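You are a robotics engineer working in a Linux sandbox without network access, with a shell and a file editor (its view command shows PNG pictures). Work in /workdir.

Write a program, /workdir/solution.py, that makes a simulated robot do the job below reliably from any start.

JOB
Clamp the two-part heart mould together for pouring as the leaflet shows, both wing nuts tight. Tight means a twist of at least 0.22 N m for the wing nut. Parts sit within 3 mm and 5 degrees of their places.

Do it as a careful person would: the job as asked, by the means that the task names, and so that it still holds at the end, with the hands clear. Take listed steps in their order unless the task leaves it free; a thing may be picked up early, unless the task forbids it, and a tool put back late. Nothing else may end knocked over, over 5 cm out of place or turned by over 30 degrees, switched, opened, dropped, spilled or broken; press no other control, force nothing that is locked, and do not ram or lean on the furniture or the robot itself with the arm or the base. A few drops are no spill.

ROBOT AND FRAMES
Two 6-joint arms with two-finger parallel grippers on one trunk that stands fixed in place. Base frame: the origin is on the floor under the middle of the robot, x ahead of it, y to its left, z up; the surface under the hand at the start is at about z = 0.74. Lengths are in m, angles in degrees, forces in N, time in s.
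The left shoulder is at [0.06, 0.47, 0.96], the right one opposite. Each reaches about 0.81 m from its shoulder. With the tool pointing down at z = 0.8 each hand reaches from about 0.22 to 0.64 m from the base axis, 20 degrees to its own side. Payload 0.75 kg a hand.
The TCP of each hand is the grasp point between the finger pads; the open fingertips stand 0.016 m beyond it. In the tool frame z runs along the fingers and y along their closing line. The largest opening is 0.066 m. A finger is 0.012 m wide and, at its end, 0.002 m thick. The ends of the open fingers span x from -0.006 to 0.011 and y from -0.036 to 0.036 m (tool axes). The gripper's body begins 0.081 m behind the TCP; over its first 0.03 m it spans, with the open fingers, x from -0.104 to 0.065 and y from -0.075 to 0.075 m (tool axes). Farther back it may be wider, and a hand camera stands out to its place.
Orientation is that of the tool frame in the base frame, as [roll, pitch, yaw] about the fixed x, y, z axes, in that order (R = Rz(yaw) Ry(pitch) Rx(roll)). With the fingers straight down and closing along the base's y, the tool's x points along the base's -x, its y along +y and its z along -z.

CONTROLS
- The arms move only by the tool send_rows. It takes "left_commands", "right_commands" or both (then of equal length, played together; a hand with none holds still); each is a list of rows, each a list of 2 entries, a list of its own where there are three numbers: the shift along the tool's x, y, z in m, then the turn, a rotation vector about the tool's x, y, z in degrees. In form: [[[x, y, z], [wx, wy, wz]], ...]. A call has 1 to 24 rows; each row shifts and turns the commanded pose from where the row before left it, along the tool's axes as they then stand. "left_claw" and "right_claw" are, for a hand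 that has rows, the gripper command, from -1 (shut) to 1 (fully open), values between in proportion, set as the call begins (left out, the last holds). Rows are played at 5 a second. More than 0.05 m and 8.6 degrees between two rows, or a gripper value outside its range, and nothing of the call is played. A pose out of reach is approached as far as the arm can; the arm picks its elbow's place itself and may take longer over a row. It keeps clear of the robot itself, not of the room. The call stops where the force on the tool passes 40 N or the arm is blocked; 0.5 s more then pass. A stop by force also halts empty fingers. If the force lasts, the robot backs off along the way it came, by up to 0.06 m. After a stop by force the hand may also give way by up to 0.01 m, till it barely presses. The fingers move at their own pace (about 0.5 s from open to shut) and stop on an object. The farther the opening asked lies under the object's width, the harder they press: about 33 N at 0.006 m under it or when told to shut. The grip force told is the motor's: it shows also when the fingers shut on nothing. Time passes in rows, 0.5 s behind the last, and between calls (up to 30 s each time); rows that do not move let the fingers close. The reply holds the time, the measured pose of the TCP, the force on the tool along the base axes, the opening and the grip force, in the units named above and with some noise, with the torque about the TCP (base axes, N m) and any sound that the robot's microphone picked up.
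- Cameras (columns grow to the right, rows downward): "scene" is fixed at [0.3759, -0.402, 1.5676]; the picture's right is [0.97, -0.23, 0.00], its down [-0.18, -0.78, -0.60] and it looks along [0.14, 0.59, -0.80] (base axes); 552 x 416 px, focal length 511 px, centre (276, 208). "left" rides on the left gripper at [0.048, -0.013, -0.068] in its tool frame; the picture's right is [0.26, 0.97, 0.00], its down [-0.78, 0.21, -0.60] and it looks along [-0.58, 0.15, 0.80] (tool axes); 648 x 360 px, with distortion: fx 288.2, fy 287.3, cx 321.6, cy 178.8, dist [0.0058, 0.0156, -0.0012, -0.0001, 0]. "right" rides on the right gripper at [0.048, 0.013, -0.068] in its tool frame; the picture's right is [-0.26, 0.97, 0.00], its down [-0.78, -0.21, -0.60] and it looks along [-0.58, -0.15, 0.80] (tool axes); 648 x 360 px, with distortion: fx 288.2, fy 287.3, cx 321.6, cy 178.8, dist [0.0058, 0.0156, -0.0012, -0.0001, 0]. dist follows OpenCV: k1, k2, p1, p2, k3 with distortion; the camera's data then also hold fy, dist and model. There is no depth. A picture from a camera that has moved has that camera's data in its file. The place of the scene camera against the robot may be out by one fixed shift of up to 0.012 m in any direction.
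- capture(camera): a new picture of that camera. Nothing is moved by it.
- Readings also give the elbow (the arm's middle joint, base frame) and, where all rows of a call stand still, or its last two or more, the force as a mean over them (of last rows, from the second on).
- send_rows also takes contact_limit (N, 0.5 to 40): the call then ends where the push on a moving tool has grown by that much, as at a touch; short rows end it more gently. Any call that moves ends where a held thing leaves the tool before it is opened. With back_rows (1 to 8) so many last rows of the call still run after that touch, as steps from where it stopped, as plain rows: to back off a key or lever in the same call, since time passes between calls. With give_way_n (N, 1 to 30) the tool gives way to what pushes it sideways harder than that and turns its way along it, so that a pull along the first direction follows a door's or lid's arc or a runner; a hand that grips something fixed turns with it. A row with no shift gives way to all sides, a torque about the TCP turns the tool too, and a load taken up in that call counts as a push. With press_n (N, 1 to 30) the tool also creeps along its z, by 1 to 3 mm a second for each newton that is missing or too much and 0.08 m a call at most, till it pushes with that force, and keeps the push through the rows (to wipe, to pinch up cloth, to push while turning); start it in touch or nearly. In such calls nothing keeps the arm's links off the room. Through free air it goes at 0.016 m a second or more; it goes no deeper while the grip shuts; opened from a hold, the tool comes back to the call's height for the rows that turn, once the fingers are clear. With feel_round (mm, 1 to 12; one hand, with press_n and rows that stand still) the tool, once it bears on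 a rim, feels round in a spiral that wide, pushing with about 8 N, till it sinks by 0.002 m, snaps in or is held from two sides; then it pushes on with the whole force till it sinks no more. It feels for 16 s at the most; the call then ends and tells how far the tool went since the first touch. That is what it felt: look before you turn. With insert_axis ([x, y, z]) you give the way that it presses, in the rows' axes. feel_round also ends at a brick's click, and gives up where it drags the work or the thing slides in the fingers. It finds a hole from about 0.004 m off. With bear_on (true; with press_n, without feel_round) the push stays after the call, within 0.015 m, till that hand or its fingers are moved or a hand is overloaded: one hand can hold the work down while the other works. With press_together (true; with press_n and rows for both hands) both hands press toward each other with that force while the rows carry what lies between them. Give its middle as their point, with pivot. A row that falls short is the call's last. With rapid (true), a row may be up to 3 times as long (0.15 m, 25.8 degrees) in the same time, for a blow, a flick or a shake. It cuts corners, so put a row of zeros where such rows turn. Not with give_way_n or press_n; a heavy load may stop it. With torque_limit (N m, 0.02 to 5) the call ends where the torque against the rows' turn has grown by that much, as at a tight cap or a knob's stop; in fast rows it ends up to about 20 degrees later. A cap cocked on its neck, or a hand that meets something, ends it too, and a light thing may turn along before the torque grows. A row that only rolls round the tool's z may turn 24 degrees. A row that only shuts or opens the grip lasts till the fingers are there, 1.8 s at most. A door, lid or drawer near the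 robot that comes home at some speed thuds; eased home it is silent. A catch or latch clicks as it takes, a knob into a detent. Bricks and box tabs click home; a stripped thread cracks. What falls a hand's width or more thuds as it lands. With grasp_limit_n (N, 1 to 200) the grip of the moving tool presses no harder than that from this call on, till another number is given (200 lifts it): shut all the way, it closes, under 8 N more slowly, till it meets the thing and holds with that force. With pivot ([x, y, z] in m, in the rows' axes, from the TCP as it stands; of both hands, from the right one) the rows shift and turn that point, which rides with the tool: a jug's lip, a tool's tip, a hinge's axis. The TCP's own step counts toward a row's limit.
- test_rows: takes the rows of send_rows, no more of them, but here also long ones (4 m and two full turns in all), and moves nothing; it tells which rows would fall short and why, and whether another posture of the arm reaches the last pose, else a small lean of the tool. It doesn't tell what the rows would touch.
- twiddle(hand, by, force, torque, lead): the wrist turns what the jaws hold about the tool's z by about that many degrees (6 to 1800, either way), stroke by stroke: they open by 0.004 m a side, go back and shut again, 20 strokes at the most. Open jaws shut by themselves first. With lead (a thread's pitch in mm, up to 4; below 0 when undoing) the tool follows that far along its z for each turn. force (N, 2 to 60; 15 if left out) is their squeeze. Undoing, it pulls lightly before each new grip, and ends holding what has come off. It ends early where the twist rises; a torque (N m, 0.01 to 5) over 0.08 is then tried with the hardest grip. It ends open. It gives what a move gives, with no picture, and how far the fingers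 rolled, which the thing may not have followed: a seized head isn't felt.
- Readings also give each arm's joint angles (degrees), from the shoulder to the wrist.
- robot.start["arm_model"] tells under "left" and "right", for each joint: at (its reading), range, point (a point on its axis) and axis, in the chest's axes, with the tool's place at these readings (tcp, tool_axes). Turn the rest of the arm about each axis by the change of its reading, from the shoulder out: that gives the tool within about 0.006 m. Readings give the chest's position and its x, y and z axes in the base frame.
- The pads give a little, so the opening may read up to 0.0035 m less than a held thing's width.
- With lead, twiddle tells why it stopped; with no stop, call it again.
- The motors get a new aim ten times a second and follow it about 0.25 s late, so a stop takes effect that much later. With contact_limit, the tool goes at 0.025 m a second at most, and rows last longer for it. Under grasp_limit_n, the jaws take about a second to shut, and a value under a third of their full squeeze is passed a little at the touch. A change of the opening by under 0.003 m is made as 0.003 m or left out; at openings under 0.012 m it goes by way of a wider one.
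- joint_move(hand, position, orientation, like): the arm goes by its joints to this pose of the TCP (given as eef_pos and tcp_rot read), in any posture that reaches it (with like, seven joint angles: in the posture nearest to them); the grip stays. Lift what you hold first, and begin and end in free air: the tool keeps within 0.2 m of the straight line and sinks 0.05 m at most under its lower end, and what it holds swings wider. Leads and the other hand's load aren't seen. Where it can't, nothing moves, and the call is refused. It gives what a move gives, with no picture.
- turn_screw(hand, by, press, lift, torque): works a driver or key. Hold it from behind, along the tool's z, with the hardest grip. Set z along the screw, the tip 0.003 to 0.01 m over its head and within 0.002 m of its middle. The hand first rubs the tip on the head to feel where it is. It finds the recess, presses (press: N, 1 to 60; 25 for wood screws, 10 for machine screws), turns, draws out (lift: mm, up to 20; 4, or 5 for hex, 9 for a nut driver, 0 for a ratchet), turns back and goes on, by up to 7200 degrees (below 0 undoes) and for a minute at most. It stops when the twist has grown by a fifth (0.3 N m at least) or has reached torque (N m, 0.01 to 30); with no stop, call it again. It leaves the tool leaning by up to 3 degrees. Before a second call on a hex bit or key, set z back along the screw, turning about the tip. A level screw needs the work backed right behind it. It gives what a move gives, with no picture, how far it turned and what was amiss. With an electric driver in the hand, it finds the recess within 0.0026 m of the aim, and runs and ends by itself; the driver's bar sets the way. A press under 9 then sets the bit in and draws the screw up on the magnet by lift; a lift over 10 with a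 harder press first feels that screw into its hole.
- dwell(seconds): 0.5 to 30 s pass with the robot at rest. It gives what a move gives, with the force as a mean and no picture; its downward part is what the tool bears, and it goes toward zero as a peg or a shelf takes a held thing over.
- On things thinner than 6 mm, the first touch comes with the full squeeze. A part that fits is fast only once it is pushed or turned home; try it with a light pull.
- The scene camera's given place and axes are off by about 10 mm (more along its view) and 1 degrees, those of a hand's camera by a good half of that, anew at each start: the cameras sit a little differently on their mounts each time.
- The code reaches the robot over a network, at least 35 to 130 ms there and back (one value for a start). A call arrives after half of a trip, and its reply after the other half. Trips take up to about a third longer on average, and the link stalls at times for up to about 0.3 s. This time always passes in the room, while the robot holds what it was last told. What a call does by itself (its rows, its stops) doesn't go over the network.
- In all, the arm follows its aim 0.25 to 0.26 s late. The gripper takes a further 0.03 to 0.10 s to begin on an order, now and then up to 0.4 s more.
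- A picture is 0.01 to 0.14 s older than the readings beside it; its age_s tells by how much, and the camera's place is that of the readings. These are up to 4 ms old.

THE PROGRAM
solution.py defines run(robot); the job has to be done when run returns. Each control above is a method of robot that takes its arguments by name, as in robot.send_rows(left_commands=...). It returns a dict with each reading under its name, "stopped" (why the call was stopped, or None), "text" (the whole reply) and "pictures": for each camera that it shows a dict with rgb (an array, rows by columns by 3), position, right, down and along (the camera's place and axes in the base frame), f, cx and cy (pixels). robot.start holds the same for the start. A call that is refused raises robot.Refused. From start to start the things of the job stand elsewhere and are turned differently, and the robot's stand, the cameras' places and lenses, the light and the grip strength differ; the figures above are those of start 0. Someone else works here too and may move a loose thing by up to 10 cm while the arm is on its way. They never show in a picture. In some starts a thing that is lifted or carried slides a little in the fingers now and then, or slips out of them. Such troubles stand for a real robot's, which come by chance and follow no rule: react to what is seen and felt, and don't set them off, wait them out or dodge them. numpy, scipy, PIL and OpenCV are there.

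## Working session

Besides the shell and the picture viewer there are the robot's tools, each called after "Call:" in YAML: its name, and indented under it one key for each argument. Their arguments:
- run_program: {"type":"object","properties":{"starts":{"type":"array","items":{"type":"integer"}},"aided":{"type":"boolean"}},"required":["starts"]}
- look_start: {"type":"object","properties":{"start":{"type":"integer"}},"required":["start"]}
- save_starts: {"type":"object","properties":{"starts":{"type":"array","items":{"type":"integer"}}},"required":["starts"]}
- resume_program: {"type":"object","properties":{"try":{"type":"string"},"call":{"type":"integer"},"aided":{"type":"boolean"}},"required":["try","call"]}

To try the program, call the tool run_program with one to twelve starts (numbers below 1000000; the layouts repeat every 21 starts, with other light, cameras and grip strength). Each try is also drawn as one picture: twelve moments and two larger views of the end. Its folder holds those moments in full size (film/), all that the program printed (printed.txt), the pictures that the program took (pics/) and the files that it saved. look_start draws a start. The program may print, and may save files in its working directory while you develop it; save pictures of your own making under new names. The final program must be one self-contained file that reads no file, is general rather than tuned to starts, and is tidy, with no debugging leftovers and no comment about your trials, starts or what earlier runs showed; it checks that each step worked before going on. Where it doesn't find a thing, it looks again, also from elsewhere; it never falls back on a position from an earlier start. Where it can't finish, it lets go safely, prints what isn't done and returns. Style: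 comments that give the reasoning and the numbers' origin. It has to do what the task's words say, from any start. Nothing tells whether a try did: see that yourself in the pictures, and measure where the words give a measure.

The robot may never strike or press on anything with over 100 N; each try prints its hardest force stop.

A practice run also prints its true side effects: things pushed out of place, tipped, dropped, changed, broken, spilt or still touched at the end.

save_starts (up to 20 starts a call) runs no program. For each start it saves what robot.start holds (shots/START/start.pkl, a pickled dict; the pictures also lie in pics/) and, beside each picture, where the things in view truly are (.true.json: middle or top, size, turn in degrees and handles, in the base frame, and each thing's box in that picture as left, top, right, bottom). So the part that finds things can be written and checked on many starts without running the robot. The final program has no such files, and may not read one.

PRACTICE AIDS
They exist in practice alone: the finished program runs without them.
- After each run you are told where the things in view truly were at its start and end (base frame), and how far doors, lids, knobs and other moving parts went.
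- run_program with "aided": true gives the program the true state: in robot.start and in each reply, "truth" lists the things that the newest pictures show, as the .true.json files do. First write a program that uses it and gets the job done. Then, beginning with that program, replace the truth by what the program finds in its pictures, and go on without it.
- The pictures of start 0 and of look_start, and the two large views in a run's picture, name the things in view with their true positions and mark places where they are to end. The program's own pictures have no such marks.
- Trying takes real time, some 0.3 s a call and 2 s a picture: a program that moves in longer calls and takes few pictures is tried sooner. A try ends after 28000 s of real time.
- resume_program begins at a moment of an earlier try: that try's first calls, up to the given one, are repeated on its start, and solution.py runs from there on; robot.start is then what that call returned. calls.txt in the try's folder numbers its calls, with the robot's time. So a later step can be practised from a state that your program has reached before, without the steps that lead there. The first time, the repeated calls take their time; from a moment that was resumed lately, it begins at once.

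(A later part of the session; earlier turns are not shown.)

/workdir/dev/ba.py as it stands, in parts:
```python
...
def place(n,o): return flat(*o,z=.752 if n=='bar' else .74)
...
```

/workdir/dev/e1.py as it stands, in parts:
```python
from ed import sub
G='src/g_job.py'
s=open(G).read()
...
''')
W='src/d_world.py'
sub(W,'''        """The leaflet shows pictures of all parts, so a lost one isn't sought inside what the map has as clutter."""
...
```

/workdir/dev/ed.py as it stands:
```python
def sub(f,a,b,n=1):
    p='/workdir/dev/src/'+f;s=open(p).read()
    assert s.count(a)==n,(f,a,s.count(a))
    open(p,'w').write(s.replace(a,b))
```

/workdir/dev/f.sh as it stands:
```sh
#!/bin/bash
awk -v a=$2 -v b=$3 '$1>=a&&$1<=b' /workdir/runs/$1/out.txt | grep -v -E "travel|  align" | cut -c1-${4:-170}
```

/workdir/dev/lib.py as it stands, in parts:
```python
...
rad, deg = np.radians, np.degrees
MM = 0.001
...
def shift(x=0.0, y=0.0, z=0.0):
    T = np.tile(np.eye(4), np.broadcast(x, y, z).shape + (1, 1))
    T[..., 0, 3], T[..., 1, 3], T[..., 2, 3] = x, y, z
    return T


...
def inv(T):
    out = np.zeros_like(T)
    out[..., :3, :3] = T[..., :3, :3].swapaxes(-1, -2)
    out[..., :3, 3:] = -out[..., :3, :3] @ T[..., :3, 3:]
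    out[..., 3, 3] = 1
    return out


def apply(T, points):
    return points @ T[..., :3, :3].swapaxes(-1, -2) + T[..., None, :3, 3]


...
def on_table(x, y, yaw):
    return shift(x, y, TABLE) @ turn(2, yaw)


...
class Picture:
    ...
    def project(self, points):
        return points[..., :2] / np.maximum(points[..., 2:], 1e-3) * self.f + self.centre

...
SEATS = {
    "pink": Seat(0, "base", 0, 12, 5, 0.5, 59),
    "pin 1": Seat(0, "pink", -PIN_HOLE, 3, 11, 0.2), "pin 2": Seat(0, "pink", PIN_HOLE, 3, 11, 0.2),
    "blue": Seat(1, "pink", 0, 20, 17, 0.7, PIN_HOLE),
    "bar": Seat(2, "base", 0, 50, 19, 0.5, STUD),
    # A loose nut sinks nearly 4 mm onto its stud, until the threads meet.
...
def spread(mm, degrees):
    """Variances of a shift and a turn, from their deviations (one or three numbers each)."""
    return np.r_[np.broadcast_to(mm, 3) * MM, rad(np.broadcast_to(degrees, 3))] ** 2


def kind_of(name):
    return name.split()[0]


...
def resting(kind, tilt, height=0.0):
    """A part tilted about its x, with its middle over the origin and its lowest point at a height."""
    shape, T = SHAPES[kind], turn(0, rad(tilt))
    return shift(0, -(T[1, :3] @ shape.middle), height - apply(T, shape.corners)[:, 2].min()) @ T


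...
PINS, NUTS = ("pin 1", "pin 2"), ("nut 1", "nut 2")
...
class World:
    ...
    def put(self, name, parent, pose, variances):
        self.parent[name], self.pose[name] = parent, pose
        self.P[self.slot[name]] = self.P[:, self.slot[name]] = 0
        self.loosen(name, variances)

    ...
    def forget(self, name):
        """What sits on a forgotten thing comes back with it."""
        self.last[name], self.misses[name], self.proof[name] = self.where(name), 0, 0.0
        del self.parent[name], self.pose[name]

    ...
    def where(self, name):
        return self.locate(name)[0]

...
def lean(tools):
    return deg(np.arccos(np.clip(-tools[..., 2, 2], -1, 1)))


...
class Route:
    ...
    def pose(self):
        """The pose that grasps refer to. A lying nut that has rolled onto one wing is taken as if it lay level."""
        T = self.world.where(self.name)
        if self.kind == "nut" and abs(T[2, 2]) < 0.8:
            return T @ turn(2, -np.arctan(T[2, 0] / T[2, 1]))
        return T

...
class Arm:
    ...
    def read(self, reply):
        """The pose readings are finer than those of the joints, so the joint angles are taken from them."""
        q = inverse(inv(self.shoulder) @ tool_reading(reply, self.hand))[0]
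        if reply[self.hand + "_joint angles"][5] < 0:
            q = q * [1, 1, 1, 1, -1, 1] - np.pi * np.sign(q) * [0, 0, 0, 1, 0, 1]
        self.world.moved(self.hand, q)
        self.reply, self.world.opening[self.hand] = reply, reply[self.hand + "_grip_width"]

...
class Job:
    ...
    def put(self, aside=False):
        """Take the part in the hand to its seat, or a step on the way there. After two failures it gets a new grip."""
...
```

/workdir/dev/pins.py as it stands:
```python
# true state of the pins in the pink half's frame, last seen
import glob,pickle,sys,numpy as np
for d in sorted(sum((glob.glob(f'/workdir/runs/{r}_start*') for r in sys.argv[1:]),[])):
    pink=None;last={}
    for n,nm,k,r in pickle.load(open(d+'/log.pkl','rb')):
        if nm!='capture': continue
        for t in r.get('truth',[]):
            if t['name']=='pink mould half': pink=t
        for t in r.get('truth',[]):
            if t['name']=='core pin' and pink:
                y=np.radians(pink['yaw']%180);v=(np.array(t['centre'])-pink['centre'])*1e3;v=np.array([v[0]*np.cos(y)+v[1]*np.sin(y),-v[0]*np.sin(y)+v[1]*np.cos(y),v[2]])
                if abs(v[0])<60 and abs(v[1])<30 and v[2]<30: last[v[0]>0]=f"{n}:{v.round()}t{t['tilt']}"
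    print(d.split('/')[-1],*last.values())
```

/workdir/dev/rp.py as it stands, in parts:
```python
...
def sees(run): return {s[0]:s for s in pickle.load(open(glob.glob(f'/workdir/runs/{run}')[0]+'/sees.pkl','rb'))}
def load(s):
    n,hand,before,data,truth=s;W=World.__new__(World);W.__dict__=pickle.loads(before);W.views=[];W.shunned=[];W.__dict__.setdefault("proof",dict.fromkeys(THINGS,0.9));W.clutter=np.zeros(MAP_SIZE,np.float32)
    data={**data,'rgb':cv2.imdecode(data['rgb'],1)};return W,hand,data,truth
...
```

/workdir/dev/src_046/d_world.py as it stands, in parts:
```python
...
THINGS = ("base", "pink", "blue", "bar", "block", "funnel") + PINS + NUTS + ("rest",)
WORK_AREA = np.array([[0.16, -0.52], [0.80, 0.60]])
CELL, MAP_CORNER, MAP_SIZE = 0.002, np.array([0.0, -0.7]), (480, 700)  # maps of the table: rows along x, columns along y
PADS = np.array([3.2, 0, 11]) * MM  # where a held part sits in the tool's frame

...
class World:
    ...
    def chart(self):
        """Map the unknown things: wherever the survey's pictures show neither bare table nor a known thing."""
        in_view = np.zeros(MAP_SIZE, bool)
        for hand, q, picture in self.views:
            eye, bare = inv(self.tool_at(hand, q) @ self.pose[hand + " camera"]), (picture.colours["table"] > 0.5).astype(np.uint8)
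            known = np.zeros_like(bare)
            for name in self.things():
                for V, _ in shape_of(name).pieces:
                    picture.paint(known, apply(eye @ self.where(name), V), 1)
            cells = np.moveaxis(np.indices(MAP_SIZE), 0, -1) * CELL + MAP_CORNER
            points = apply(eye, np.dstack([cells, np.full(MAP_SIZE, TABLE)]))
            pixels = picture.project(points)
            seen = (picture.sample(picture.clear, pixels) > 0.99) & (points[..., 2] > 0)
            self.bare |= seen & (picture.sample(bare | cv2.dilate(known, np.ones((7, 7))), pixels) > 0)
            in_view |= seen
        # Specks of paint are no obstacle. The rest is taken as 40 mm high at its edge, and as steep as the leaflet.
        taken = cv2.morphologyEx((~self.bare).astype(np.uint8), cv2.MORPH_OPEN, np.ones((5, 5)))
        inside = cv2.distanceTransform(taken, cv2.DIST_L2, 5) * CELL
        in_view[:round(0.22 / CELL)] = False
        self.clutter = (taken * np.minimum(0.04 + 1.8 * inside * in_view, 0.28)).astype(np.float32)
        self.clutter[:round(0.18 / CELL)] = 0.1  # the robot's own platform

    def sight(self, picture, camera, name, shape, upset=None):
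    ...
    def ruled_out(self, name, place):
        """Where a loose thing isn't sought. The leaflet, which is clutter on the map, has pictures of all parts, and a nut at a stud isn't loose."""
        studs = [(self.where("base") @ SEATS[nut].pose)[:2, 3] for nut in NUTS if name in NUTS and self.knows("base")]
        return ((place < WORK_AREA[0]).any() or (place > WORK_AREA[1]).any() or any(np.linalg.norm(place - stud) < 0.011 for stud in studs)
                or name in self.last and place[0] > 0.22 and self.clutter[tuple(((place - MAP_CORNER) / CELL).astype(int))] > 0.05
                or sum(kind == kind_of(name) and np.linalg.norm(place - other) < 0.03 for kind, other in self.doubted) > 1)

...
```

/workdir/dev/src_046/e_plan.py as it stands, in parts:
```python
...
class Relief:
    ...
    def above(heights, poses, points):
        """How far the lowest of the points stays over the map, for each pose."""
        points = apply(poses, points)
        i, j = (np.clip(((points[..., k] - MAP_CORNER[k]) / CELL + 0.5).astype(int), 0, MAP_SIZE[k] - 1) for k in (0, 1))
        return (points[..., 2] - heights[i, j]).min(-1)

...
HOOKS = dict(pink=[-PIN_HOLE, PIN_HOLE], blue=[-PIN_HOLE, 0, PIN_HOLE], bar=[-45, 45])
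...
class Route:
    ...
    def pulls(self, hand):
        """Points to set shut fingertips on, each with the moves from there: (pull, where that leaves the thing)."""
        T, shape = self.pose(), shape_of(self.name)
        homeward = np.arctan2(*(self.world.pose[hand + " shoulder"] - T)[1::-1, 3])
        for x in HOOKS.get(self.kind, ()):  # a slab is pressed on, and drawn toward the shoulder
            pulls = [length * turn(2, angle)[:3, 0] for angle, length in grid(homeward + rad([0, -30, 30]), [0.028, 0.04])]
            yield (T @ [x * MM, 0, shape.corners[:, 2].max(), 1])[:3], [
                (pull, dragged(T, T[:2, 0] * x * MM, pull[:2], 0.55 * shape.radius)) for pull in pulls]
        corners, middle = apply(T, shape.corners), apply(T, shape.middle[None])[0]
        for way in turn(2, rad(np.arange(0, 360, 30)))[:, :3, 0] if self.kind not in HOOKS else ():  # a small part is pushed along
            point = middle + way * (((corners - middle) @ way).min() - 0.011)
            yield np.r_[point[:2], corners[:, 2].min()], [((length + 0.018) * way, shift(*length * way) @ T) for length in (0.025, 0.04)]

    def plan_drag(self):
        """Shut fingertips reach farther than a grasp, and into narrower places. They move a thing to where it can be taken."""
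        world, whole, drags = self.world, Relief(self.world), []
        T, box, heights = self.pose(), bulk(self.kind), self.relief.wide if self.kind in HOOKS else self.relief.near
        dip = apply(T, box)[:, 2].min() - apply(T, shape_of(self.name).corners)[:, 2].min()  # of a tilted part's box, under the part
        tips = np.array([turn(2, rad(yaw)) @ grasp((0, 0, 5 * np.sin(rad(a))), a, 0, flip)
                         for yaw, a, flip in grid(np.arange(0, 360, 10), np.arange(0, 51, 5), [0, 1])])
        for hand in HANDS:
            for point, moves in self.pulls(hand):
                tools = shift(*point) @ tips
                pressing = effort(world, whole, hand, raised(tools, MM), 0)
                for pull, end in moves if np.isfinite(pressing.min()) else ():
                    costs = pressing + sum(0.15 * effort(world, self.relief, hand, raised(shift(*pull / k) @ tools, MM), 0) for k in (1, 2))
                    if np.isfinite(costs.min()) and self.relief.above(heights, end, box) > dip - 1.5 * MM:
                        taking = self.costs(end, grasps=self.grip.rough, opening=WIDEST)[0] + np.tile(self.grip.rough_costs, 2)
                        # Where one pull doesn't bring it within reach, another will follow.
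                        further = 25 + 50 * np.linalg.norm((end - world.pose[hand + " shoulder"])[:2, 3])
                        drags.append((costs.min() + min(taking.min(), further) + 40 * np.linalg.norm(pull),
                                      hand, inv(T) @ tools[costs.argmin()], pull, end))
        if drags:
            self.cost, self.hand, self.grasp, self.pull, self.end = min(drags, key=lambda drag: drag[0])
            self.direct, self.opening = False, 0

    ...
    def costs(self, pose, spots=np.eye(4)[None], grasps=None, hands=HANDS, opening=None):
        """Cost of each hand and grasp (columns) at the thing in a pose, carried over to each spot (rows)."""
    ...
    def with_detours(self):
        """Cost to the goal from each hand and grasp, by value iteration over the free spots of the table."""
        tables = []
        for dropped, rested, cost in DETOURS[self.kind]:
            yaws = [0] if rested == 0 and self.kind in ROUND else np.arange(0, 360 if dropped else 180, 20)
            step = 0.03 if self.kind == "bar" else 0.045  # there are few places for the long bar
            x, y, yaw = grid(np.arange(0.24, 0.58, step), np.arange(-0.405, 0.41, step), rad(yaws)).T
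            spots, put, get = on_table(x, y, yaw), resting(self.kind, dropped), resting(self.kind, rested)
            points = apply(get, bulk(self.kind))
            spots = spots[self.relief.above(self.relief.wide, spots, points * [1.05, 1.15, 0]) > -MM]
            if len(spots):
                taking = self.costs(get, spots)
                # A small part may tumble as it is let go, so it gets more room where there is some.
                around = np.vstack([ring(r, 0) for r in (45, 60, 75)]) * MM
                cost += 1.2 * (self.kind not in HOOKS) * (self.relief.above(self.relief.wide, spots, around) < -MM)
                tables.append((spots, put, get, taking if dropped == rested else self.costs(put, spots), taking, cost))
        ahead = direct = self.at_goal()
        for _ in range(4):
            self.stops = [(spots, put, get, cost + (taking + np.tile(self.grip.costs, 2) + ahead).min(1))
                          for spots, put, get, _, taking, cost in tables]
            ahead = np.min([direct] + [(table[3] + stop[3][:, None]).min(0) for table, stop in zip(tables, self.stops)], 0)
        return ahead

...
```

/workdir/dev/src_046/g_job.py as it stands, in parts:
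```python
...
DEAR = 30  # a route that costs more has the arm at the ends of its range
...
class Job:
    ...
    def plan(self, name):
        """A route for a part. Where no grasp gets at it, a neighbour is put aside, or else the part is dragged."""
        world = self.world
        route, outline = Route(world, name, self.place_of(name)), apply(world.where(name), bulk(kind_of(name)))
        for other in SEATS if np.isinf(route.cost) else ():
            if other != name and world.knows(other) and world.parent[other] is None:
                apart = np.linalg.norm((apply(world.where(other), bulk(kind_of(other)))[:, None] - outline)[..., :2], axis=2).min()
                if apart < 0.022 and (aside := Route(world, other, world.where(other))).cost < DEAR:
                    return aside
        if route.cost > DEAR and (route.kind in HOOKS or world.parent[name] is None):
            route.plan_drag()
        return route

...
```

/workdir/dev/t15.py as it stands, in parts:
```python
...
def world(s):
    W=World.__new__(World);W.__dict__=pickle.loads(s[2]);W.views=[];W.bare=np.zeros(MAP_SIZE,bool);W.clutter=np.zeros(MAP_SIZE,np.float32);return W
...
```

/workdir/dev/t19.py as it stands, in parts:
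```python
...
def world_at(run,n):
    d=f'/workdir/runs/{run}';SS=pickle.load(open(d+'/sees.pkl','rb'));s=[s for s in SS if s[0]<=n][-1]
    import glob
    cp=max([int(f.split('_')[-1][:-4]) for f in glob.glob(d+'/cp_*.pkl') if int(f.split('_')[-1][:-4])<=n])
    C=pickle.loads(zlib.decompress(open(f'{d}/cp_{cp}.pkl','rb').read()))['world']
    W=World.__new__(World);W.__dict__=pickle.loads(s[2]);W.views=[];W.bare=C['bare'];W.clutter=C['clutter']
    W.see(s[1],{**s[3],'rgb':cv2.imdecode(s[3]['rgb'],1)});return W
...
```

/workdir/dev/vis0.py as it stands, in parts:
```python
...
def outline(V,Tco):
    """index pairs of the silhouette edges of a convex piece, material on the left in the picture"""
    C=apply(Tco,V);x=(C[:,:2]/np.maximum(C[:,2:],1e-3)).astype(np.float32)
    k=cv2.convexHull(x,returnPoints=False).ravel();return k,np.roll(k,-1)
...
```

```bash
cd /workdir/dev; python - <<'E'
import glob,re
for d in sorted(glob.glob('/workdir/runs/04[2-6]_start*')):
    L=open(d+'/out.txt').read().splitlines()
    for i,l in enumerate(L):
        if re.search(r'route (bar|blue|pink) .* True',l):
            out=[]
            for m in L[i+1:]:
                if ' route ' in m or '=====' in m: break
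                if 'TROUBLE' in m or 'destination' in m: out.append(' '.join(m.split()[1:]))
            s=int(d.split('start')[1])
            print(d[14:],s%21,' '.join(l.split()[2:]),'|',' ; '.join(out)[:110])
E
```

```text
042_start63 0 bar left 13.5 True [88. 2. 13.] 36.0 | destination [0.33 0.34 0.74] False
042_start64 1 bar left 12.8 True [88. 2. 13.] 36.0 | destination [0.3 0.23 0.74] False
042_start68 5 bar left 15.2 True [88. 3. 13.] 36.0 | destination [0.33 0.1 0.74] False
042_start71 8 bar left 15.5 True [87. 3. 14.] 31.0 | destination [ 0.27 -0.2 0.74] False
042_start74 11 bar right 16.8 True [41. -5. 10.] 36.0 | destination [ 0.33 -0.26 0.74] False
042_start79 16 bar left 13.8 True [89. 2. 13.] 40.0 | destination [0.33 0.04 0.74] False
042_start79 16 bar left 13.8 True [-69. -3. 20.] 15.0 | destination [0.3 0.04 0.74] False
042_start83 20 bar right 16.9 True [-85. 2. 21.] 44.0 | destination [0.27 0.23 0.74] False
043_start100 16 bar left 13.7 True [89. 2. 13.] 40.0 | destination [0.3 0.04 0.74] False
043_start103 19 pink right 8.3 True [18. 0. 20.] 0.0 | destination [ 0.47 -0.18 0.74] False
043_start103 19 bar right 14.9 True [88. -3. 13.] 36.0 | destination [ 0.39 -0.34 0.74] False
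043_start139 13 bar right 20.2 True [88. -3. 10.] 36.0 | destination [ 0.36 -0.34 0.74] False
043_start84 0 bar left 13.3 True [87. 3. 14.] 31.0 | destination [0.36 0.28 0.74] False
043_start88 4 bar right 13.9 True [87. -3. 14.] 31.0 | destination [ 0.36 -0.34 0.74] False
043_start92 8 bar left 15.4 True [87. 3. 14.] 31.0 | destination [0.33 0.28 0.74] False
043_start95 11 bar right 17.2 True [39. -6. 10.] 32.0 | TROUBLE missed bar
043_start95 11 bar right 14.2 True [-83. 3. 14.] 36.0 | destination [ 0.42 -0.34 0.74] False
043_start97 13 bar right 20.7 True [-82. 4. 14.] 36.0 | destination [ 0.36 -0.26 0.74] False
044_start101 17 blue left 13.7 True [27. -3. 18.] 36.0 | destination [ 0.38 -0.14 0.74] False
044_start101 17 bar right 20.5 True [87. -7. 10.] 40.0 | destination [ 0.27 -0.23 0.74] False
044_start104 20 bar right 16.9 True [-85. 2. 21.] 44.0 | destination [0.33 0.26 0.74] False
044_start181 13 bar right 20.0 True [88. -3. 10.] 36.0 | destination [ 0.36 -0.34 0.74] False
044_start85 1 bar left 12.8 True [88. 2. 13.] 36.0 | destination [0.33 0.26 0.74] False
044_start89 5 bar left 15.1 True [88. 3. 13.] 36.0 | destination [0.33 0.07 0.74] False
044_start96 12 bar right 18.3 True [89. -3. 12.] 40.0 | destination [ 0.33 -0.14 0.74] False ; TROUBLE stopped in row 1 (right hand): the force on the tool passed its
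044_start99 15 blue left 12.2 True [27. -3. 18.] 36.0 | destination [0.38 0.23 0.74] False
044_start99 15 bar right 13.6 True [87. -3. 14.] 31.0 | destination [ 0.45 -0.32 0.74] False
045_start130 4 bar right 14.1 True [87. -3. 14.] 31.0 | destination [ 0.36 -0.34 0.74] False
045_start137 11 bar right 17.2 True [42. -6. 12.] 40.0 | destination [ 0.33 -0.26 0.74] False
045_start143 17 blue left 13.7 True [27. -3. 18.] 36.0 | destination [ 0.38 -0.14 0.74] False
045_start143 17 bar right 19.7 True [88. -6. 12.] 40.0 | destination [ 0.3 -0.26 0.74] False
045_start148 1 bar left 12.8 True [88. 2. 13.] 36.0 | TROUBLE bar slipped out
045_start148 1 bar left 12.5 True [88. 0. 13.] 36.0 | destination [0.33 0.26 0.74] False
045_start148 1 bar left 9.6 True [ 3. 0. 20.] 0.0 | destination [0.33 0.26 0.74] False
045_start152 5 bar left 15.8 True [88. 4. 16.] 36.0 | destination [0.36 0.1 0.74] False
045_start159 12 bar right 18.3 True [89. -3. 14.] 40.0 | destination [ 0.33 -0.34 0.74] False
045_start189 0 bar left 13.2 True [87. 3. 14.] 31.0 | destination [0.36 0.28 0.74] False
046_start134 8 bar left 15.5 True [87. 3. 14.] 31.0 | TROUBLE bar slipped out
046_start134 8 bar left 15.0 True [88. 2. 16.] 36.0 | destination [ 0.27 -0.2 0.74] False ; TROUBLE bar slipped out
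046_start134 8 bar left 14.6 True [89. 2. 13.] 40.0 | destination [0.3 0.04 0.74] False
046_start163 16 bar left 13.7 True [89. 2. 13.] 40.0 | destination [0.3 0.01 0.74] False
046_start202 13 bar right 21.4 True [86. -5. 11.] 31.0 | destination [ 0.33 -0.26 0.74] False
046_start62 20 bar right 16.8 True [-85. 2. 21.] 44.0 | destination [0.27 0.23 0.74] False
046_start62 20 bar left 14.6 True [88. 4. 16.] 40.0 | destination [0.3 0.28 0.74] False ; TROUBLE bar slipped out
046_start78 15 blue left 12.2 True [27. -3. 18.] 36.0 | destination [0.38 0.23 0.74] False
046_start78 15 bar right 14.1 True [88. -3. 15.] 36.0 | destination [ 0.42 -0.34 0.74] False
046_start80 17 blue left 13.8 True [27. -3. 18.] 36.0 | destination [ 0.33 -0.09 0.74] False
046_start80 17 bar right 18.2 True [88. -6. 12.] 40.0 | destination [ 0.3 -0.26 0.74] False
046_start81 18 pink left 9.2 True [33. 0. 20.] 0.0 | destination [0.42 0.41 0.74] False
046_start82 19 bar right 14.9 True [88. -3. 13.] 36.0 | destination [ 0.36 -0.34 0.74] False
```

```bash
cd /workdir/dev; cat t19.py | head -40; cat > t30.py <<'E'
# observed shoves: true displacement of loose things between consecutive pictures while no hand holds them
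import glob,pickle,numpy as np,sys
from lib import *
for d in sorted(glob.glob('/workdir/runs/04[2-6]_start*')):
    S=pickle.load(open(d+'/sees.pkl','rb')); last={}
    L=open(d+'/out.txt').read().splitlines()
    tr=[int(l.split()[0]) for l in L if 'TROUBLE' in l and ('does not show' in l or 'has moved' in l)]
    for s in S:
        cur={}
        for t in s[4]:
            if t['name'] in ('pink mould half','blue mould half','clamp bar','pouring funnel','clamp base','parts block'): cur[t['name']]=t
        for n,t in cur.items():
            if n in last and any(abs(s[0]-k)<10 for k in tr):
                a,b=np.array(last[n]['centre']),np.array(t['centre'])
                if 0.015<np.linalg.norm(a-b)<0.13 and abs(a[2]-b[2])<0.016 and b[2]<0.78:
                    print(d[14:],s[0],n,a[:2],((b-a)*1e3).round(),'|',round(np.linalg.norm((a-b)[:2])*1e3),'yaw',round(t['yaw']-last[n]['yaw']),'tilt',t['tilt'])
            last[n]=t
E
OMP_NUM_THREADS=1 python t30.py
```

```text
# world state of an upside-down nut: what does the planner do
import pickle,zlib,numpy as np,sys,time
from lib import *
np.set_printoptions(precision=2,suppress=True,linewidth=200)
def world_at(run,n):
    d=f'/workdir/runs/{run}';SS=pickle.load(open(d+'/sees.pkl','rb'));s=[s for s in SS if s[0]<=n][-1]
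    import glob
    cp=max([int(f.split('_')[-1][:-4]) for f in glob.glob(d+'/cp_*.pkl') if int(f.split('_')[-1][:-4])<=n])
    C=pickle.loads(zlib.decompress(open(f'{d}/cp_{cp}.pkl','rb').read()))['world']
    W=World.__new__(World);W.__dict__=pickle.loads(s[2]);W.views=[];W.bare=C['bare'];W.clutter=C['clutter']
    W.see(s[1],{**s[3],'rgb':cv2.imdecode(s[3]['rgb'],1)});return W
if __name__=='__main__':
    W=world_at('044_start89',491);pickle.dump({k:v for k,v in W.__dict__.items() if k!='picture'},open('/tmp/w89.pkl','wb'))
    print(W.where('nut 1'))
    t=time.time();R=Route(W,'nut 1',W.where('base')@SEATS['nut 1'].pose);print(R.cost,R.rough,R.hand,time.time()-t)
    for spots,put,get,onward in R.stops:
        over = MM - min(0, apply(put @ R.grip.symmetries @ R.grasp, finger_points(R.opening))[..., 2].min(1).max())
        c=R.costs(raised(put,over),spots,R.grasp[None],[R.hand],R.opening)[:,0]
        print(deg(np.arccos(put[2,2])).round(),over,c.min(),onward.min(),(c+onward).min(), lean(put@R.grip.symmetries@R.grasp))
042_start71 617 pouring funnel [ 0.329 -0.248] [-58.  67.  -9.] | 89 yaw -21 tilt 65
042_start73 158 blue mould half [0.561 0.213] [-62.  26.   0.] | 67 yaw -1 tilt 0
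042_start83 29 pink mould half [0.418 0.302] [-18.  68.   0.] | 70 yaw 0 tilt 0
043_start103 26 pink mould half [0.316 0.07 ] [-38. -76.   0.] | 85 yaw 6 tilt 0
043_start88 60 pink mould half [0.288 0.008] [30. 63.  0.] | 70 yaw 1 tilt 0
043_start91 754 pouring funnel [ 0.43  -0.352] [86. 58. -9.] | 104 yaw 23 tilt 65
044_start102 233 blue mould half [0.658 0.381] [-32.  48.   0.] | 58 yaw 2 tilt 0
044_start181 26 pink mould half [0.45  0.191] [21. 91.  0.] | 93 yaw -7 tilt 0
044_start96 26 pink mould half [0.416 0.188] [26. 62.  0.] | 67 yaw 2 tilt 0
045_start130 23 pink mould half [0.449 0.196] [-22. -64.   0.] | 68 yaw 2 tilt 0
045_start157 628 pouring funnel [ 0.665 -0.174] [ 67. -26.  -9.] | 72 yaw 5 tilt 65
045_start171 278 blue mould half [0.379 0.082] [-8. 81.  0.] | 81 yaw 2 tilt 0
046_start132 608 pouring funnel [ 0.651 -0.238] [102. -18.  -9.] | 104 yaw 1 tilt 65
046_start134 26 pink mould half [0.415 0.115] [-4. 76.  0.] | 76 yaw 3 tilt 0
046_start135 26 pink mould half [0.451 0.281] [-90.  10.   0.] | 91 yaw 0 tilt 0
046_start163 778 pouring funnel [ 0.559 -0.353] [-84. -33.  -9.] | 90 yaw 22 tilt 65
046_start62 255 clamp bar [0.267 0.228] [-53.  11.   0.] | 54 yaw 3 tilt 0
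046_start80 172 blue mould half [0.68  0.208] [-38. -73.   0.] | 82 yaw -2 tilt 0
046_start81 29 pink mould half [0.416 0.407] [-27.  56.   0.] | 62 yaw 6 tilt 0
```

```bash
cd /workdir/dev; cat > t31.py <<'E'
# planner's answer for a part lying near the platform
import sys,time,copy
from t19 import *
W0=world_at('046_start62',262)
def plan(W,name):
    J=Job.__new__(Job);J.world=W
    return J.plan(name)
name=sys.argv[1]; tilt=float(sys.argv[2]); yaws=eval(sys.argv[3])
if name!='bar': W0.put('bar','base',SEATS['bar'].pose,spread(.2,.2))
if name in('pink','blue'):
    W0.put('bar',None,on_table(0.6,0.1,1.3)@shift(z=.012),spread(.2,.2))
    if name=='pink':
        W0.put('blue',None,on_table(0.58,0.3,1.3),spread(.2,.2))
        for p in PINS: W0.forget(p)
for x in (0.21,0.235):
  for y in (0.0,0.24):
    out=[]
    for yaw in yaws:
        W0.put(name,None,on_table(x,y,rad(yaw))@resting(kind_of(name),tilt),spread(.2,.2))
        t=time.time();R=plan(W0,name)
        out.append(f"{yaw}:{R.cost:.0f}{'R' if R.rough else ''}{'D' if R.pull is not None else ''}{R.hand[0]}{lean(R.pose()@R.grasp):.0f}({time.time()-t:.0f}s)")
    print(name,x,y,*out,flush=True)
E
export OMP_NUM_THREADS=1; (python t31.py bar 0 "[90,110,60]"; python t31.py "nut 1" 90 "[0,90,180]") > /tmp/a.txt 2>&1 & (python t31.py pink 0 "[0,45,90]"; python t31.py funnel 65 "[0,90,180,270]") > /tmp/b.txt 2>&1; wait; cat /tmp/a.txt /tmp/b.txt
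```

```text
bar 0.21 0.0 90:infl50(2s) 110:14Rr30(2s) 60:12Rl30(2s)
bar 0.21 0.24 90:infl50(2s) 110:14Rl36(2s) 60:12Rl30(2s)
bar 0.235 0.0 90:8Dr10(3s) 110:11Rr15(2s) 60:4l20(0s)
bar 0.235 0.24 90:9Dl5(2s) 110:12Rl30(2s) 60:4l20(0s)
nut 1 0.21 0.0 0:24Rr15(8s) 90:7r25(8s) 180:24Rr15(8s)
nut 1 0.21 0.24 0:24Rl15(8s) 90:7l30(8s) 180:24Rl15(8s)
nut 1 0.235 0.0 0:14Rl25(7s) 90:7r25(7s) 180:14Rr25(8s)
nut 1 0.235 0.24 0:15Rl25(8s) 90:7l30(8s) 180:14Rl25(8s)
pink 0.21 0.0 0:0l10(0s) 45:11Rl30(0s) 90:infl50(1s)
pink 0.21 0.24 0:0l10(0s) 45:11Rl30(0s) 90:infl50(0s)
pink 0.235 0.0 0:0l5(0s) 45:3l25(0s) 90:12Rl12(0s)
pink 0.235 0.24 0:0l5(0s) 45:3l25(0s) 90:12Rl12(0s)
funnel 0.21 0.0 0:53Dl25(7s) 90:4l67(0s) 180:53Dr25(6s) 270:13Rl86(6s)
funnel 0.21 0.24 0:42Dl25(6s) 90:4l67(0s) 180:49Dl45(6s) 270:13Rl86(6s)
funnel 0.235 0.0 0:7r71(6s) 90:5r70(5s) 180:7l71(5s) 270:12l80(5s)
funnel 0.235 0.24 0:7l71(6s) 90:4l67(0s) 180:7l71(6s) 270:12l80(6s)
```

```bash
cd /workdir/dev; cat > t32.py <<'E'
from t19 import *
d='/workdir/runs/046_start62';SS=pickle.load(open(d+'/sees.pkl','rb'))
ims=[]
for n in (262,345,265,293):
    s=[s for s in SS if s[0]==n][0]
    W=world_at('046_start62',n);P=W.picture;im=cv2.cvtColor(P.rgb if hasattr(P,'rgb') else cv2.imdecode(s[3]['rgb'],1),cv2.COLOR_RGB2BGR)
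    im=np.clip(255*(im/255.)**0.55,0,255).astype(np.uint8)
    eye=inv(W.where(s[1]+' camera'))
    for x,z,c in [(0.18,0.74,(0,0,255)),(0.18,0.84,(0,255,255)),(0.20,0.78,(255,0,0)),(0.16,0.74,(255,0,255))]:
        pts=apply(eye,np.array([[x,y,z] for y in np.arange(-0.3,0.6,0.01)]));pts=pts[pts[:,2]>0.03]
        for p in P.project(pts): cv2.circle(im,tuple(int(v) for v in np.clip(p,-999,999)),1,c,-1)
    ims.append(im);print(n,W.where(s[1]+' camera')[:3,3])
cv2.imwrite('/workdir/view/a.png',np.vstack([np.hstack(ims[:2]),np.hstack(ims[2:])]))
E
OMP_NUM_THREADS=1 python t32.py
```

```text
262 [0.35 0.24 0.98]
345 [0.36 0.12 0.97]
265 [0.46 0.12 0.99]
293 [0.27 0.23 1.01]
```

View /workdir/view/a.png

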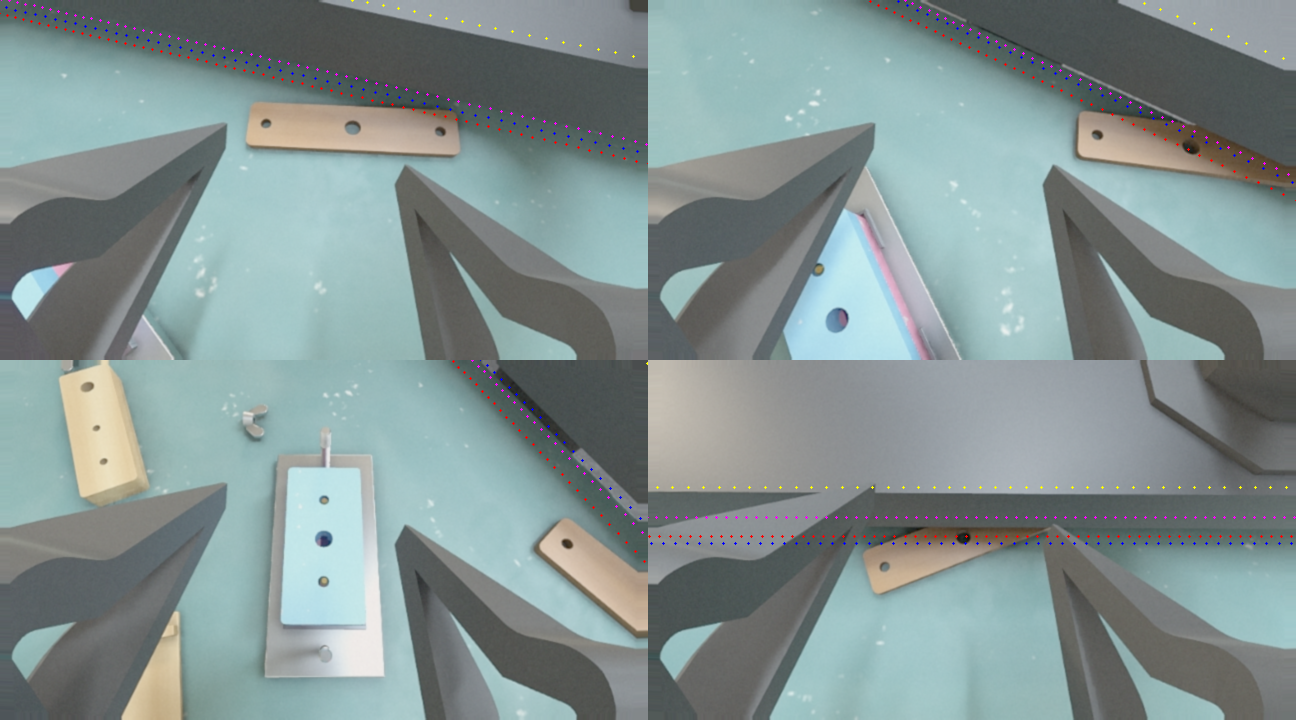

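```bash
cd /workdir/dev; python - <<'E'
import glob,re,collections
C=collections.defaultdict(collections.Counter)
for d in sorted(glob.glob('/workdir/runs/04[4-6]_start*')):
    name=None
    for l in open(d+'/out.txt'):
        m=re.search(r' route (\w+)',l)
        if m: name=m[1]
        m=re.search(r'destination \[ *([-\d.]+) .*False',l)
        if m: C[name][round(float(m[1]),2)]+=1
for k,v in C.items(): print(k,sorted(v.items()))
E
```

```text
blue [(0.28, 3), (0.33, 5), (0.38, 8)]
bar [(0.27, 3), (0.3, 7), (0.33, 9), (0.36, 7), (0.42, 1), (0.45, 1)]
nut [(0.28, 3), (0.29, 2), (0.33, 17), (0.34, 9), (0.37, 2), (0.38, 18), (0.41, 4), (0.42, 19), (0.43, 12), (0.46, 2), (0.47, 9), (0.5, 1)]
pin [(0.33, 2), (0.38, 4)]
funnel [(0.33, 1), (0.38, 1)]
pink [(0.28, 3), (0.33, 3), (0.38, 2), (0.42, 1)]
```

```bash
cd /workdir/dev; cat > /tmp/e.py <<'E'
from ed import sub
sub('d_world.py','''WORK_AREA = np.array([[0.16, -0.52], [0.80, 0.60]])
''','''WORK_AREA = np.array([[0.16, -0.52], [0.80, 0.60]])
PLATFORM = 0.18  # up to this x the robot's platform, 0.1 m high, overhangs the table
''')
sub('d_world.py','''        in_view[:round(0.22 / CELL)] = False
        self.clutter = (taken * np.minimum(0.04 + 1.8 * inside * in_view, 0.28)).astype(np.float32)
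        self.clutter[:round(0.18 / CELL)] = 0.1  # the robot's own platform
''','''        in_view[:round((PLATFORM + 0.04) / CELL)] = False  # its shadow
        self.clutter = (taken * np.minimum(0.04 + 1.8 * inside * in_view, 0.28)).astype(np.float32)
        self.clutter[:round(PLATFORM / CELL)] = 0.1
''')
sub('d_world.py','''or name in self.last and place[0] > 0.22 and self.clutter''','''or name in self.last and place[0] > PLATFORM + 0.04 and self.clutter''')
sub('e_plan.py','''        homeward = np.arctan2(*(self.world.pose[hand + " shoulder"] - T)[1::-1, 3])
        for x in HOOKS.get(self.kind, ()):  # a slab is pressed on, and drawn toward the shoulder
''','''        homeward = 0 if T[0, 3] < PLATFORM + 0.1 else np.arctan2(*(self.world.pose[hand + " shoulder"] - T)[1::-1, 3])
        for x in HOOKS.get(self.kind, ()):  # a slab is pressed on, and drawn toward the shoulder or away from the platform
''')
sub('e_plan.py','''                    if np.isfinite(costs.min()) and self.relief.above(heights, end, box) > dip - 1.5 * MM:
''','''                    in_the_open = box[apply(T, box)[:, 0] > PLATFORM + 0.02]
                    if np.isfinite(costs.min()) and len(in_the_open) and self.relief.above(heights, end, in_the_open) > dip - 1.5 * MM:
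''')
sub('e_plan.py','''                cost += 1.2 * (self.kind not in HOOKS) * (self.relief.above(self.relief.wide, spots, around) < -MM)
''','''                cost += 1.2 * (self.kind not in HOOKS) * (self.relief.above(self.relief.wide, spots, around) < -MM)
                cost += (np.maximum(PLATFORM + 0.17 - spots[:, 0, 3], 0) / 0.05) ** 2  # a part is hard to get back from under it
''')
sub('g_job.py','''        if route.cost > DEAR and (route.kind in HOOKS or world.parent[name] is None):
''','''        # A rough grasp swings a slab round, which could take its far end under the platform.
        cramped = route.rough and route.kind in HOOKS and outline[:, 0].min() < PLATFORM + 0.02
        if cramped or route.cost > DEAR and (route.kind in HOOKS or world.parent[name] is None):
''')
E
PYTHONPATH=. python /tmp/e.py; ./mk.py tr=10 n=1400; cat > t33.py <<'E'
# chain of plans for a slab near the platform
import sys,time,copy
from t19 import *
def plan(W,name):
    J=Job.__new__(Job);J.world=W
    return J.plan(name)
def chain(W,name):
    out=[]
    for k in range(5):
        T=W.where(name);R=plan(W,name)
        out.append(f"({T[0,3]:.3f},{T[1,3]:.3f},{deg(np.arctan2(T[1,0],T[0,0])):.0f}) {R.cost:.0f}{'R' if R.rough else ''}{'D' if R.pull is not None else ''}{R.hand[0]}{lean(R.pose()@R.grasp):.0f}")
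        if R.pull is None: break
        W.put(name,None,R.end,spread(.2,.2))
    print(name,' -> '.join(out),flush=True)
if sys.argv[1]=='bar':
    chain(world_at('046_start62',262),'bar');chain(world_at('046_start62',345),'bar')
    W=world_at('046_start62',262)
    for x,y,yaw in [(.21,0,90),(.21,.24,90),(.2,-.2,100),(.235,0,90),(.235,.24,110),(.22,.1,60),(.22,.1,30),(.22,-.2,0),(.25,-.3,80)]:
        W.put('bar',None,on_table(x,y,rad(yaw)),spread(.2,.2));chain(W,'bar')
else:
    W=world_at('046_start62',262)
    W.put('bar',None,on_table(0.6,0.1,1.3)@shift(z=.012),spread(.2,.2));W.put('blue',None,on_table(0.58,0.3,1.3),spread(.2,.2))
    for p in PINS: W.forget(p)
    for x,y,yaw in [(.21,0,90),(.21,.24,90),(.2,-.2,100),(.235,0,90),(.235,.24,110),(.22,.1,60),(.22,.1,30),(.22,-.2,0),(.25,-.3,80)]:
        W.put('pink',None,on_table(x,y,rad(yaw)),spread(.2,.2));chain(W,'pink')
E
export OMP_NUM_THREADS=1; python t33.py bar > /tmp/a.txt 2>&1 & python t33.py pink > /tmp/b.txt 2>&1; wait; cat /tmp/a.txt /tmp/b.txt
```

```text
bar (0.218,0.238,-78) 3RDl5 -> (0.235,0.235,-63) 5l25
bar (0.183,0.226,-68) 3Dl10 -> (0.211,0.219,-49) 6l30
bar (0.210,0.000,90) 6Dl10 -> (0.231,0.022,73) 2RDl5 -> (0.245,0.012,58) 2l5
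bar (0.210,0.240,90) 5Dl10 -> (0.231,0.218,107) 3RDl5 -> (0.249,0.214,121) 3l15
bar (0.200,-0.200,100) 4Dr10 -> (0.225,-0.205,120) 9r35
bar (0.235,0.000,90) 2Dl5 -> (0.251,0.001,75) 5l25
bar (0.235,0.240,110) 2RDl5 -> (0.249,0.249,125) 2l10
bar (0.220,0.100,60) 10l40
bar (0.220,0.100,30) 2l5
bar (0.220,-0.200,0) 3r15
bar (0.250,-0.300,80) 11Rr30
pink (0.210,0.000,90) 3Dl5 -> (0.234,0.004,59) 11l50
pink (0.210,0.240,90) 3Dl5 -> (0.234,0.244,59) 1RDl0 -> (0.249,0.237,38) 1l10
pink (0.200,-0.200,100) 4Dr10 -> (0.226,-0.206,129) 11r40
pink (0.235,0.000,90) 12Rl12
pink (0.235,0.240,110) 2RDl0 -> (0.254,0.235,129) 1l15
pink (0.220,0.100,60) 2RDl0 -> (0.235,0.093,38) 3l25
pink (0.220,0.100,30) 5l25
pink (0.220,-0.200,0) 5r5
pink (0.250,-0.300,80) 10Rr16
```

```bash
cd /workdir/dev; export OMP_NUM_THREADS=1; ./f.sh 046_start77 212 240 260 | head -30; python pins.py 046 2>&1 | cut -c1-200; grep -h "centre" ../runs/046_start*/out.txt | wc -l; ./f.sh 046_start134 228 300 170 | grep -v advance | head -50
```

```text
 212   see l base:0.47/83[ 0.2 -3.7 -0.1 -0.4  0.1] pink!:0.17/65 bar:0.67/112[-0.6 -5.1 -0.1  0.   0.1]
 215   see l base!:0.44/56 bar:0.68/114[-0.6 -5.2 -0.   0.   0.1]
 216   advance [(0.3, -0.5, 0.2)]
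 219   advance [(-1.8, 4.6, 8.5), (0.3, 0.8, 4.5), (0.8, 0.1, 1.1)]
 220 width 0.0428
 224   see l base!:0.36/63 bar^:0.65/99[-0.6 -4.2  0.8 -0.5  0.3]
 224 destination [0.43 0.01 0.79] True
 225 REFUSED it found no way there; nothing moved [ -29.54   47.66   29.35  -24.26   76.33 -144.87] {'hand': 'left', 'position': [0.39606569943146835, 0.04660864189622571, 0.8668573466456915], 'like': [55.29268061266055, 25.854348272984783, 0.0, 99.61861655910
 225 REFUSED it found no way there; nothing moved [ -29.54   47.66   29.35  -24.26   76.33 -144.87] {'hand': 'left', 'position': [0.5207915493186611, 0.05494229984935184, 0.9466397483271746], 'like': [42.373760339177934, 35.30141271944527, 0.0, 64.676323509080
 225 REFUSED it found no way there; nothing moved [ -29.54   47.66   29.35  -24.26   76.33 -144.87] {'hand': 'left', 'position': [0.5572496934950308, 0.06683763298324885, 0.9966106691450626], 'like': [35.91430020243662, 40.02494494267551, 0.0, 47.2051769840700
 225 TROUBLE joint_move was refused: it found no way there; nothing moved
 227 destination [0.43 0.01 0.79] True
 227 REFUSED it found no way there; nothing moved [ -29.44   45.16   28.36  -24.28   79.88 -146.02] {'hand': 'left', 'position': [0.3961126730025393, 0.046679855553919236, 0.8667384110512283], 'like': [55.288182724695424, 25.8614024397736, 0.0, 99.640660374083
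 227 REFUSED it found no way there; nothing moved [ -29.44   45.16   28.36  -24.28   79.88 -146.02] {'hand': 'left', 'position': [0.5188302003206966, 0.058086576627286, 0.9606798762037734], 'like': [42.27064723294966, 33.91283246274793, 0.0, 64.40352800220413,
 227 REFUSED it found no way there; nothing moved [ -29.44   45.16   28.36  -24.28   79.88 -146.02] {'hand': 'left', 'position': [0.5512342045967653, 0.07180708575724154, 1.0186143054530448], 'like': [35.76187948707679, 37.9385474742351, 0.0, 46.78496181626455
 227 TROUBLE joint_move was refused: it found no way there; nothing moved
 229 destination [0.36 0.26 0.74] False
 229 REFUSED it found no way there; nothing moved [ -29.18   41.48   29.55  -24.74   82.2  -146.89] {'hand': 'left', 'position': [0.4108269700438625, 0.2585464037147574, 0.7985094095348857], 'like': [23.571774562347425, 46.51969708284443, 0.0, 76.3680671551546
 233   see l bar^:0.91/99[ 1.1 -3.   0.6  0.1 -0.7]
 235   advance [(-0.3, 0.7, 11.9), (-1.2, 0.2, 0.0)]
 238   advance [(0.3, -0.5, 4.3), (-0.4, -0.4, 0.8), (-0.6, -0.1, 0.2)]
046_start132 696:[-31.   1.  10.]t0 696:[31.  1. 10.]t0
046_start134 342:[-31.   0.  10.]t0 338:[30. -1. 10.]t0
046_start135 780:[-31.   1.  10.]t0 780:[31.  0. 10.]t0
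046_start157 276:[-31.   0.  10.]t0 276:[31.  1. 10.]t0
046_start163 854:[30. -0. 10.]t0 854:[-31.  -1.  10.]t0
046_start202 329:[-31.  -0.  10.]t0 549:[31. -0. 10.]t0
046_start62 586:[-31.   0.  10.]t0 586:[31.  1. 10.]t0
046_start77 738:[-30.   0.  10.]t0 738:[30. -0. 10.]t0
046_start78 731:[-30.  -1.  10.]t0 731:[31. -1. 10.]t0
046_start80 390:[-31.   0.  10.]t0 390:[30.  0. 10.]t0
046_start81 329:[-30.  -0.  10.]t0 697:[31. -0. 10.]t0
046_start82 721:[-31.  -0.  10.]t0 721:[32.  1. 10.]t0
39
 230   see l blue:0.93/160[0.6 2.6 0.3 0.2 0.2]
 230 placed? blue True [-0.48  0.52  0.15  0.11 -0.17 -0.32]
 230 ===== lay the bar on t=230.4 real=403
 230 route bar left 15.5 True [87.  3. 14.] 31.0
 233   see l bar:0.61/71[ 0.1  2.6 -0.1 -0.1  0.1]
 236   see l bar:0.76/72[ 0.   2.7 -0.1 -0.1  0.1]
 241 width 0.0437
 244 TROUBLE bar slipped out
 252   see r base:0.96/198[ 0.1  2.  -0.3 -0.3  0.1] pink!:0.00/71
 257   found bar 0.96 [0.62 0.07 0.75]
 257   see l base:0.87/154[-0.1  2.1 -0.3 -0.3  0.1] pink!:0.19/79 blue:0.90/218 block:0.95/80 funnel!:0.47/8 bar:0.96/220[-0.2  2.6  0.1  0.1  0.5]
 257 route bar left 15.0 True [88.  2. 16.] 36.0
 260   see l bar:0.93/75[-0.3  2.7  0.1  0.1  0.3]
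 263   see l bar:0.82/79[-0.3  2.8  0.2  0.1  0.4]
 268 width 0.0437
 272   see l bar!^:0.44/61
 272 destination [ 0.27 -0.2   0.74] False
 273 STOP stopped (left hand): the held thing left the tool; the commanded pose is now the measured one
 273 TROUBLE bar slipped out
 281   see r base:0.95/198[-0.1  2.  -0.3 -0.3  0.1] pink!:0.00/71
 286   found bar 0.92 [0.63 0.07 0.75]
 286   see l base:0.86/79[-0.1  2.1 -0.3 -0.3  0.1] pink!:0.12/74 blue:0.90/163 block:0.96/117 nut 2:0.83/32 bar:0.92/220[ 0.5  2.5 -0.6 -0.1 -0.5]
 286 route bar left 14.6 True [89.  2. 13.] 40.0
 289   see l base:0.92/98[-0.1  2.1 -0.3 -0.3  0.1] pink!:0.32/81 bar:0.86/75[ 0.5  2.4 -0.6 -0.1 -0.5]
 292   see l base:0.86/72[-0.1  2.1 -0.3 -0.3  0.1] bar:0.91/79[ 0.5  2.5 -0.5 -0.  -0.7]
 297 width 0.0437
```

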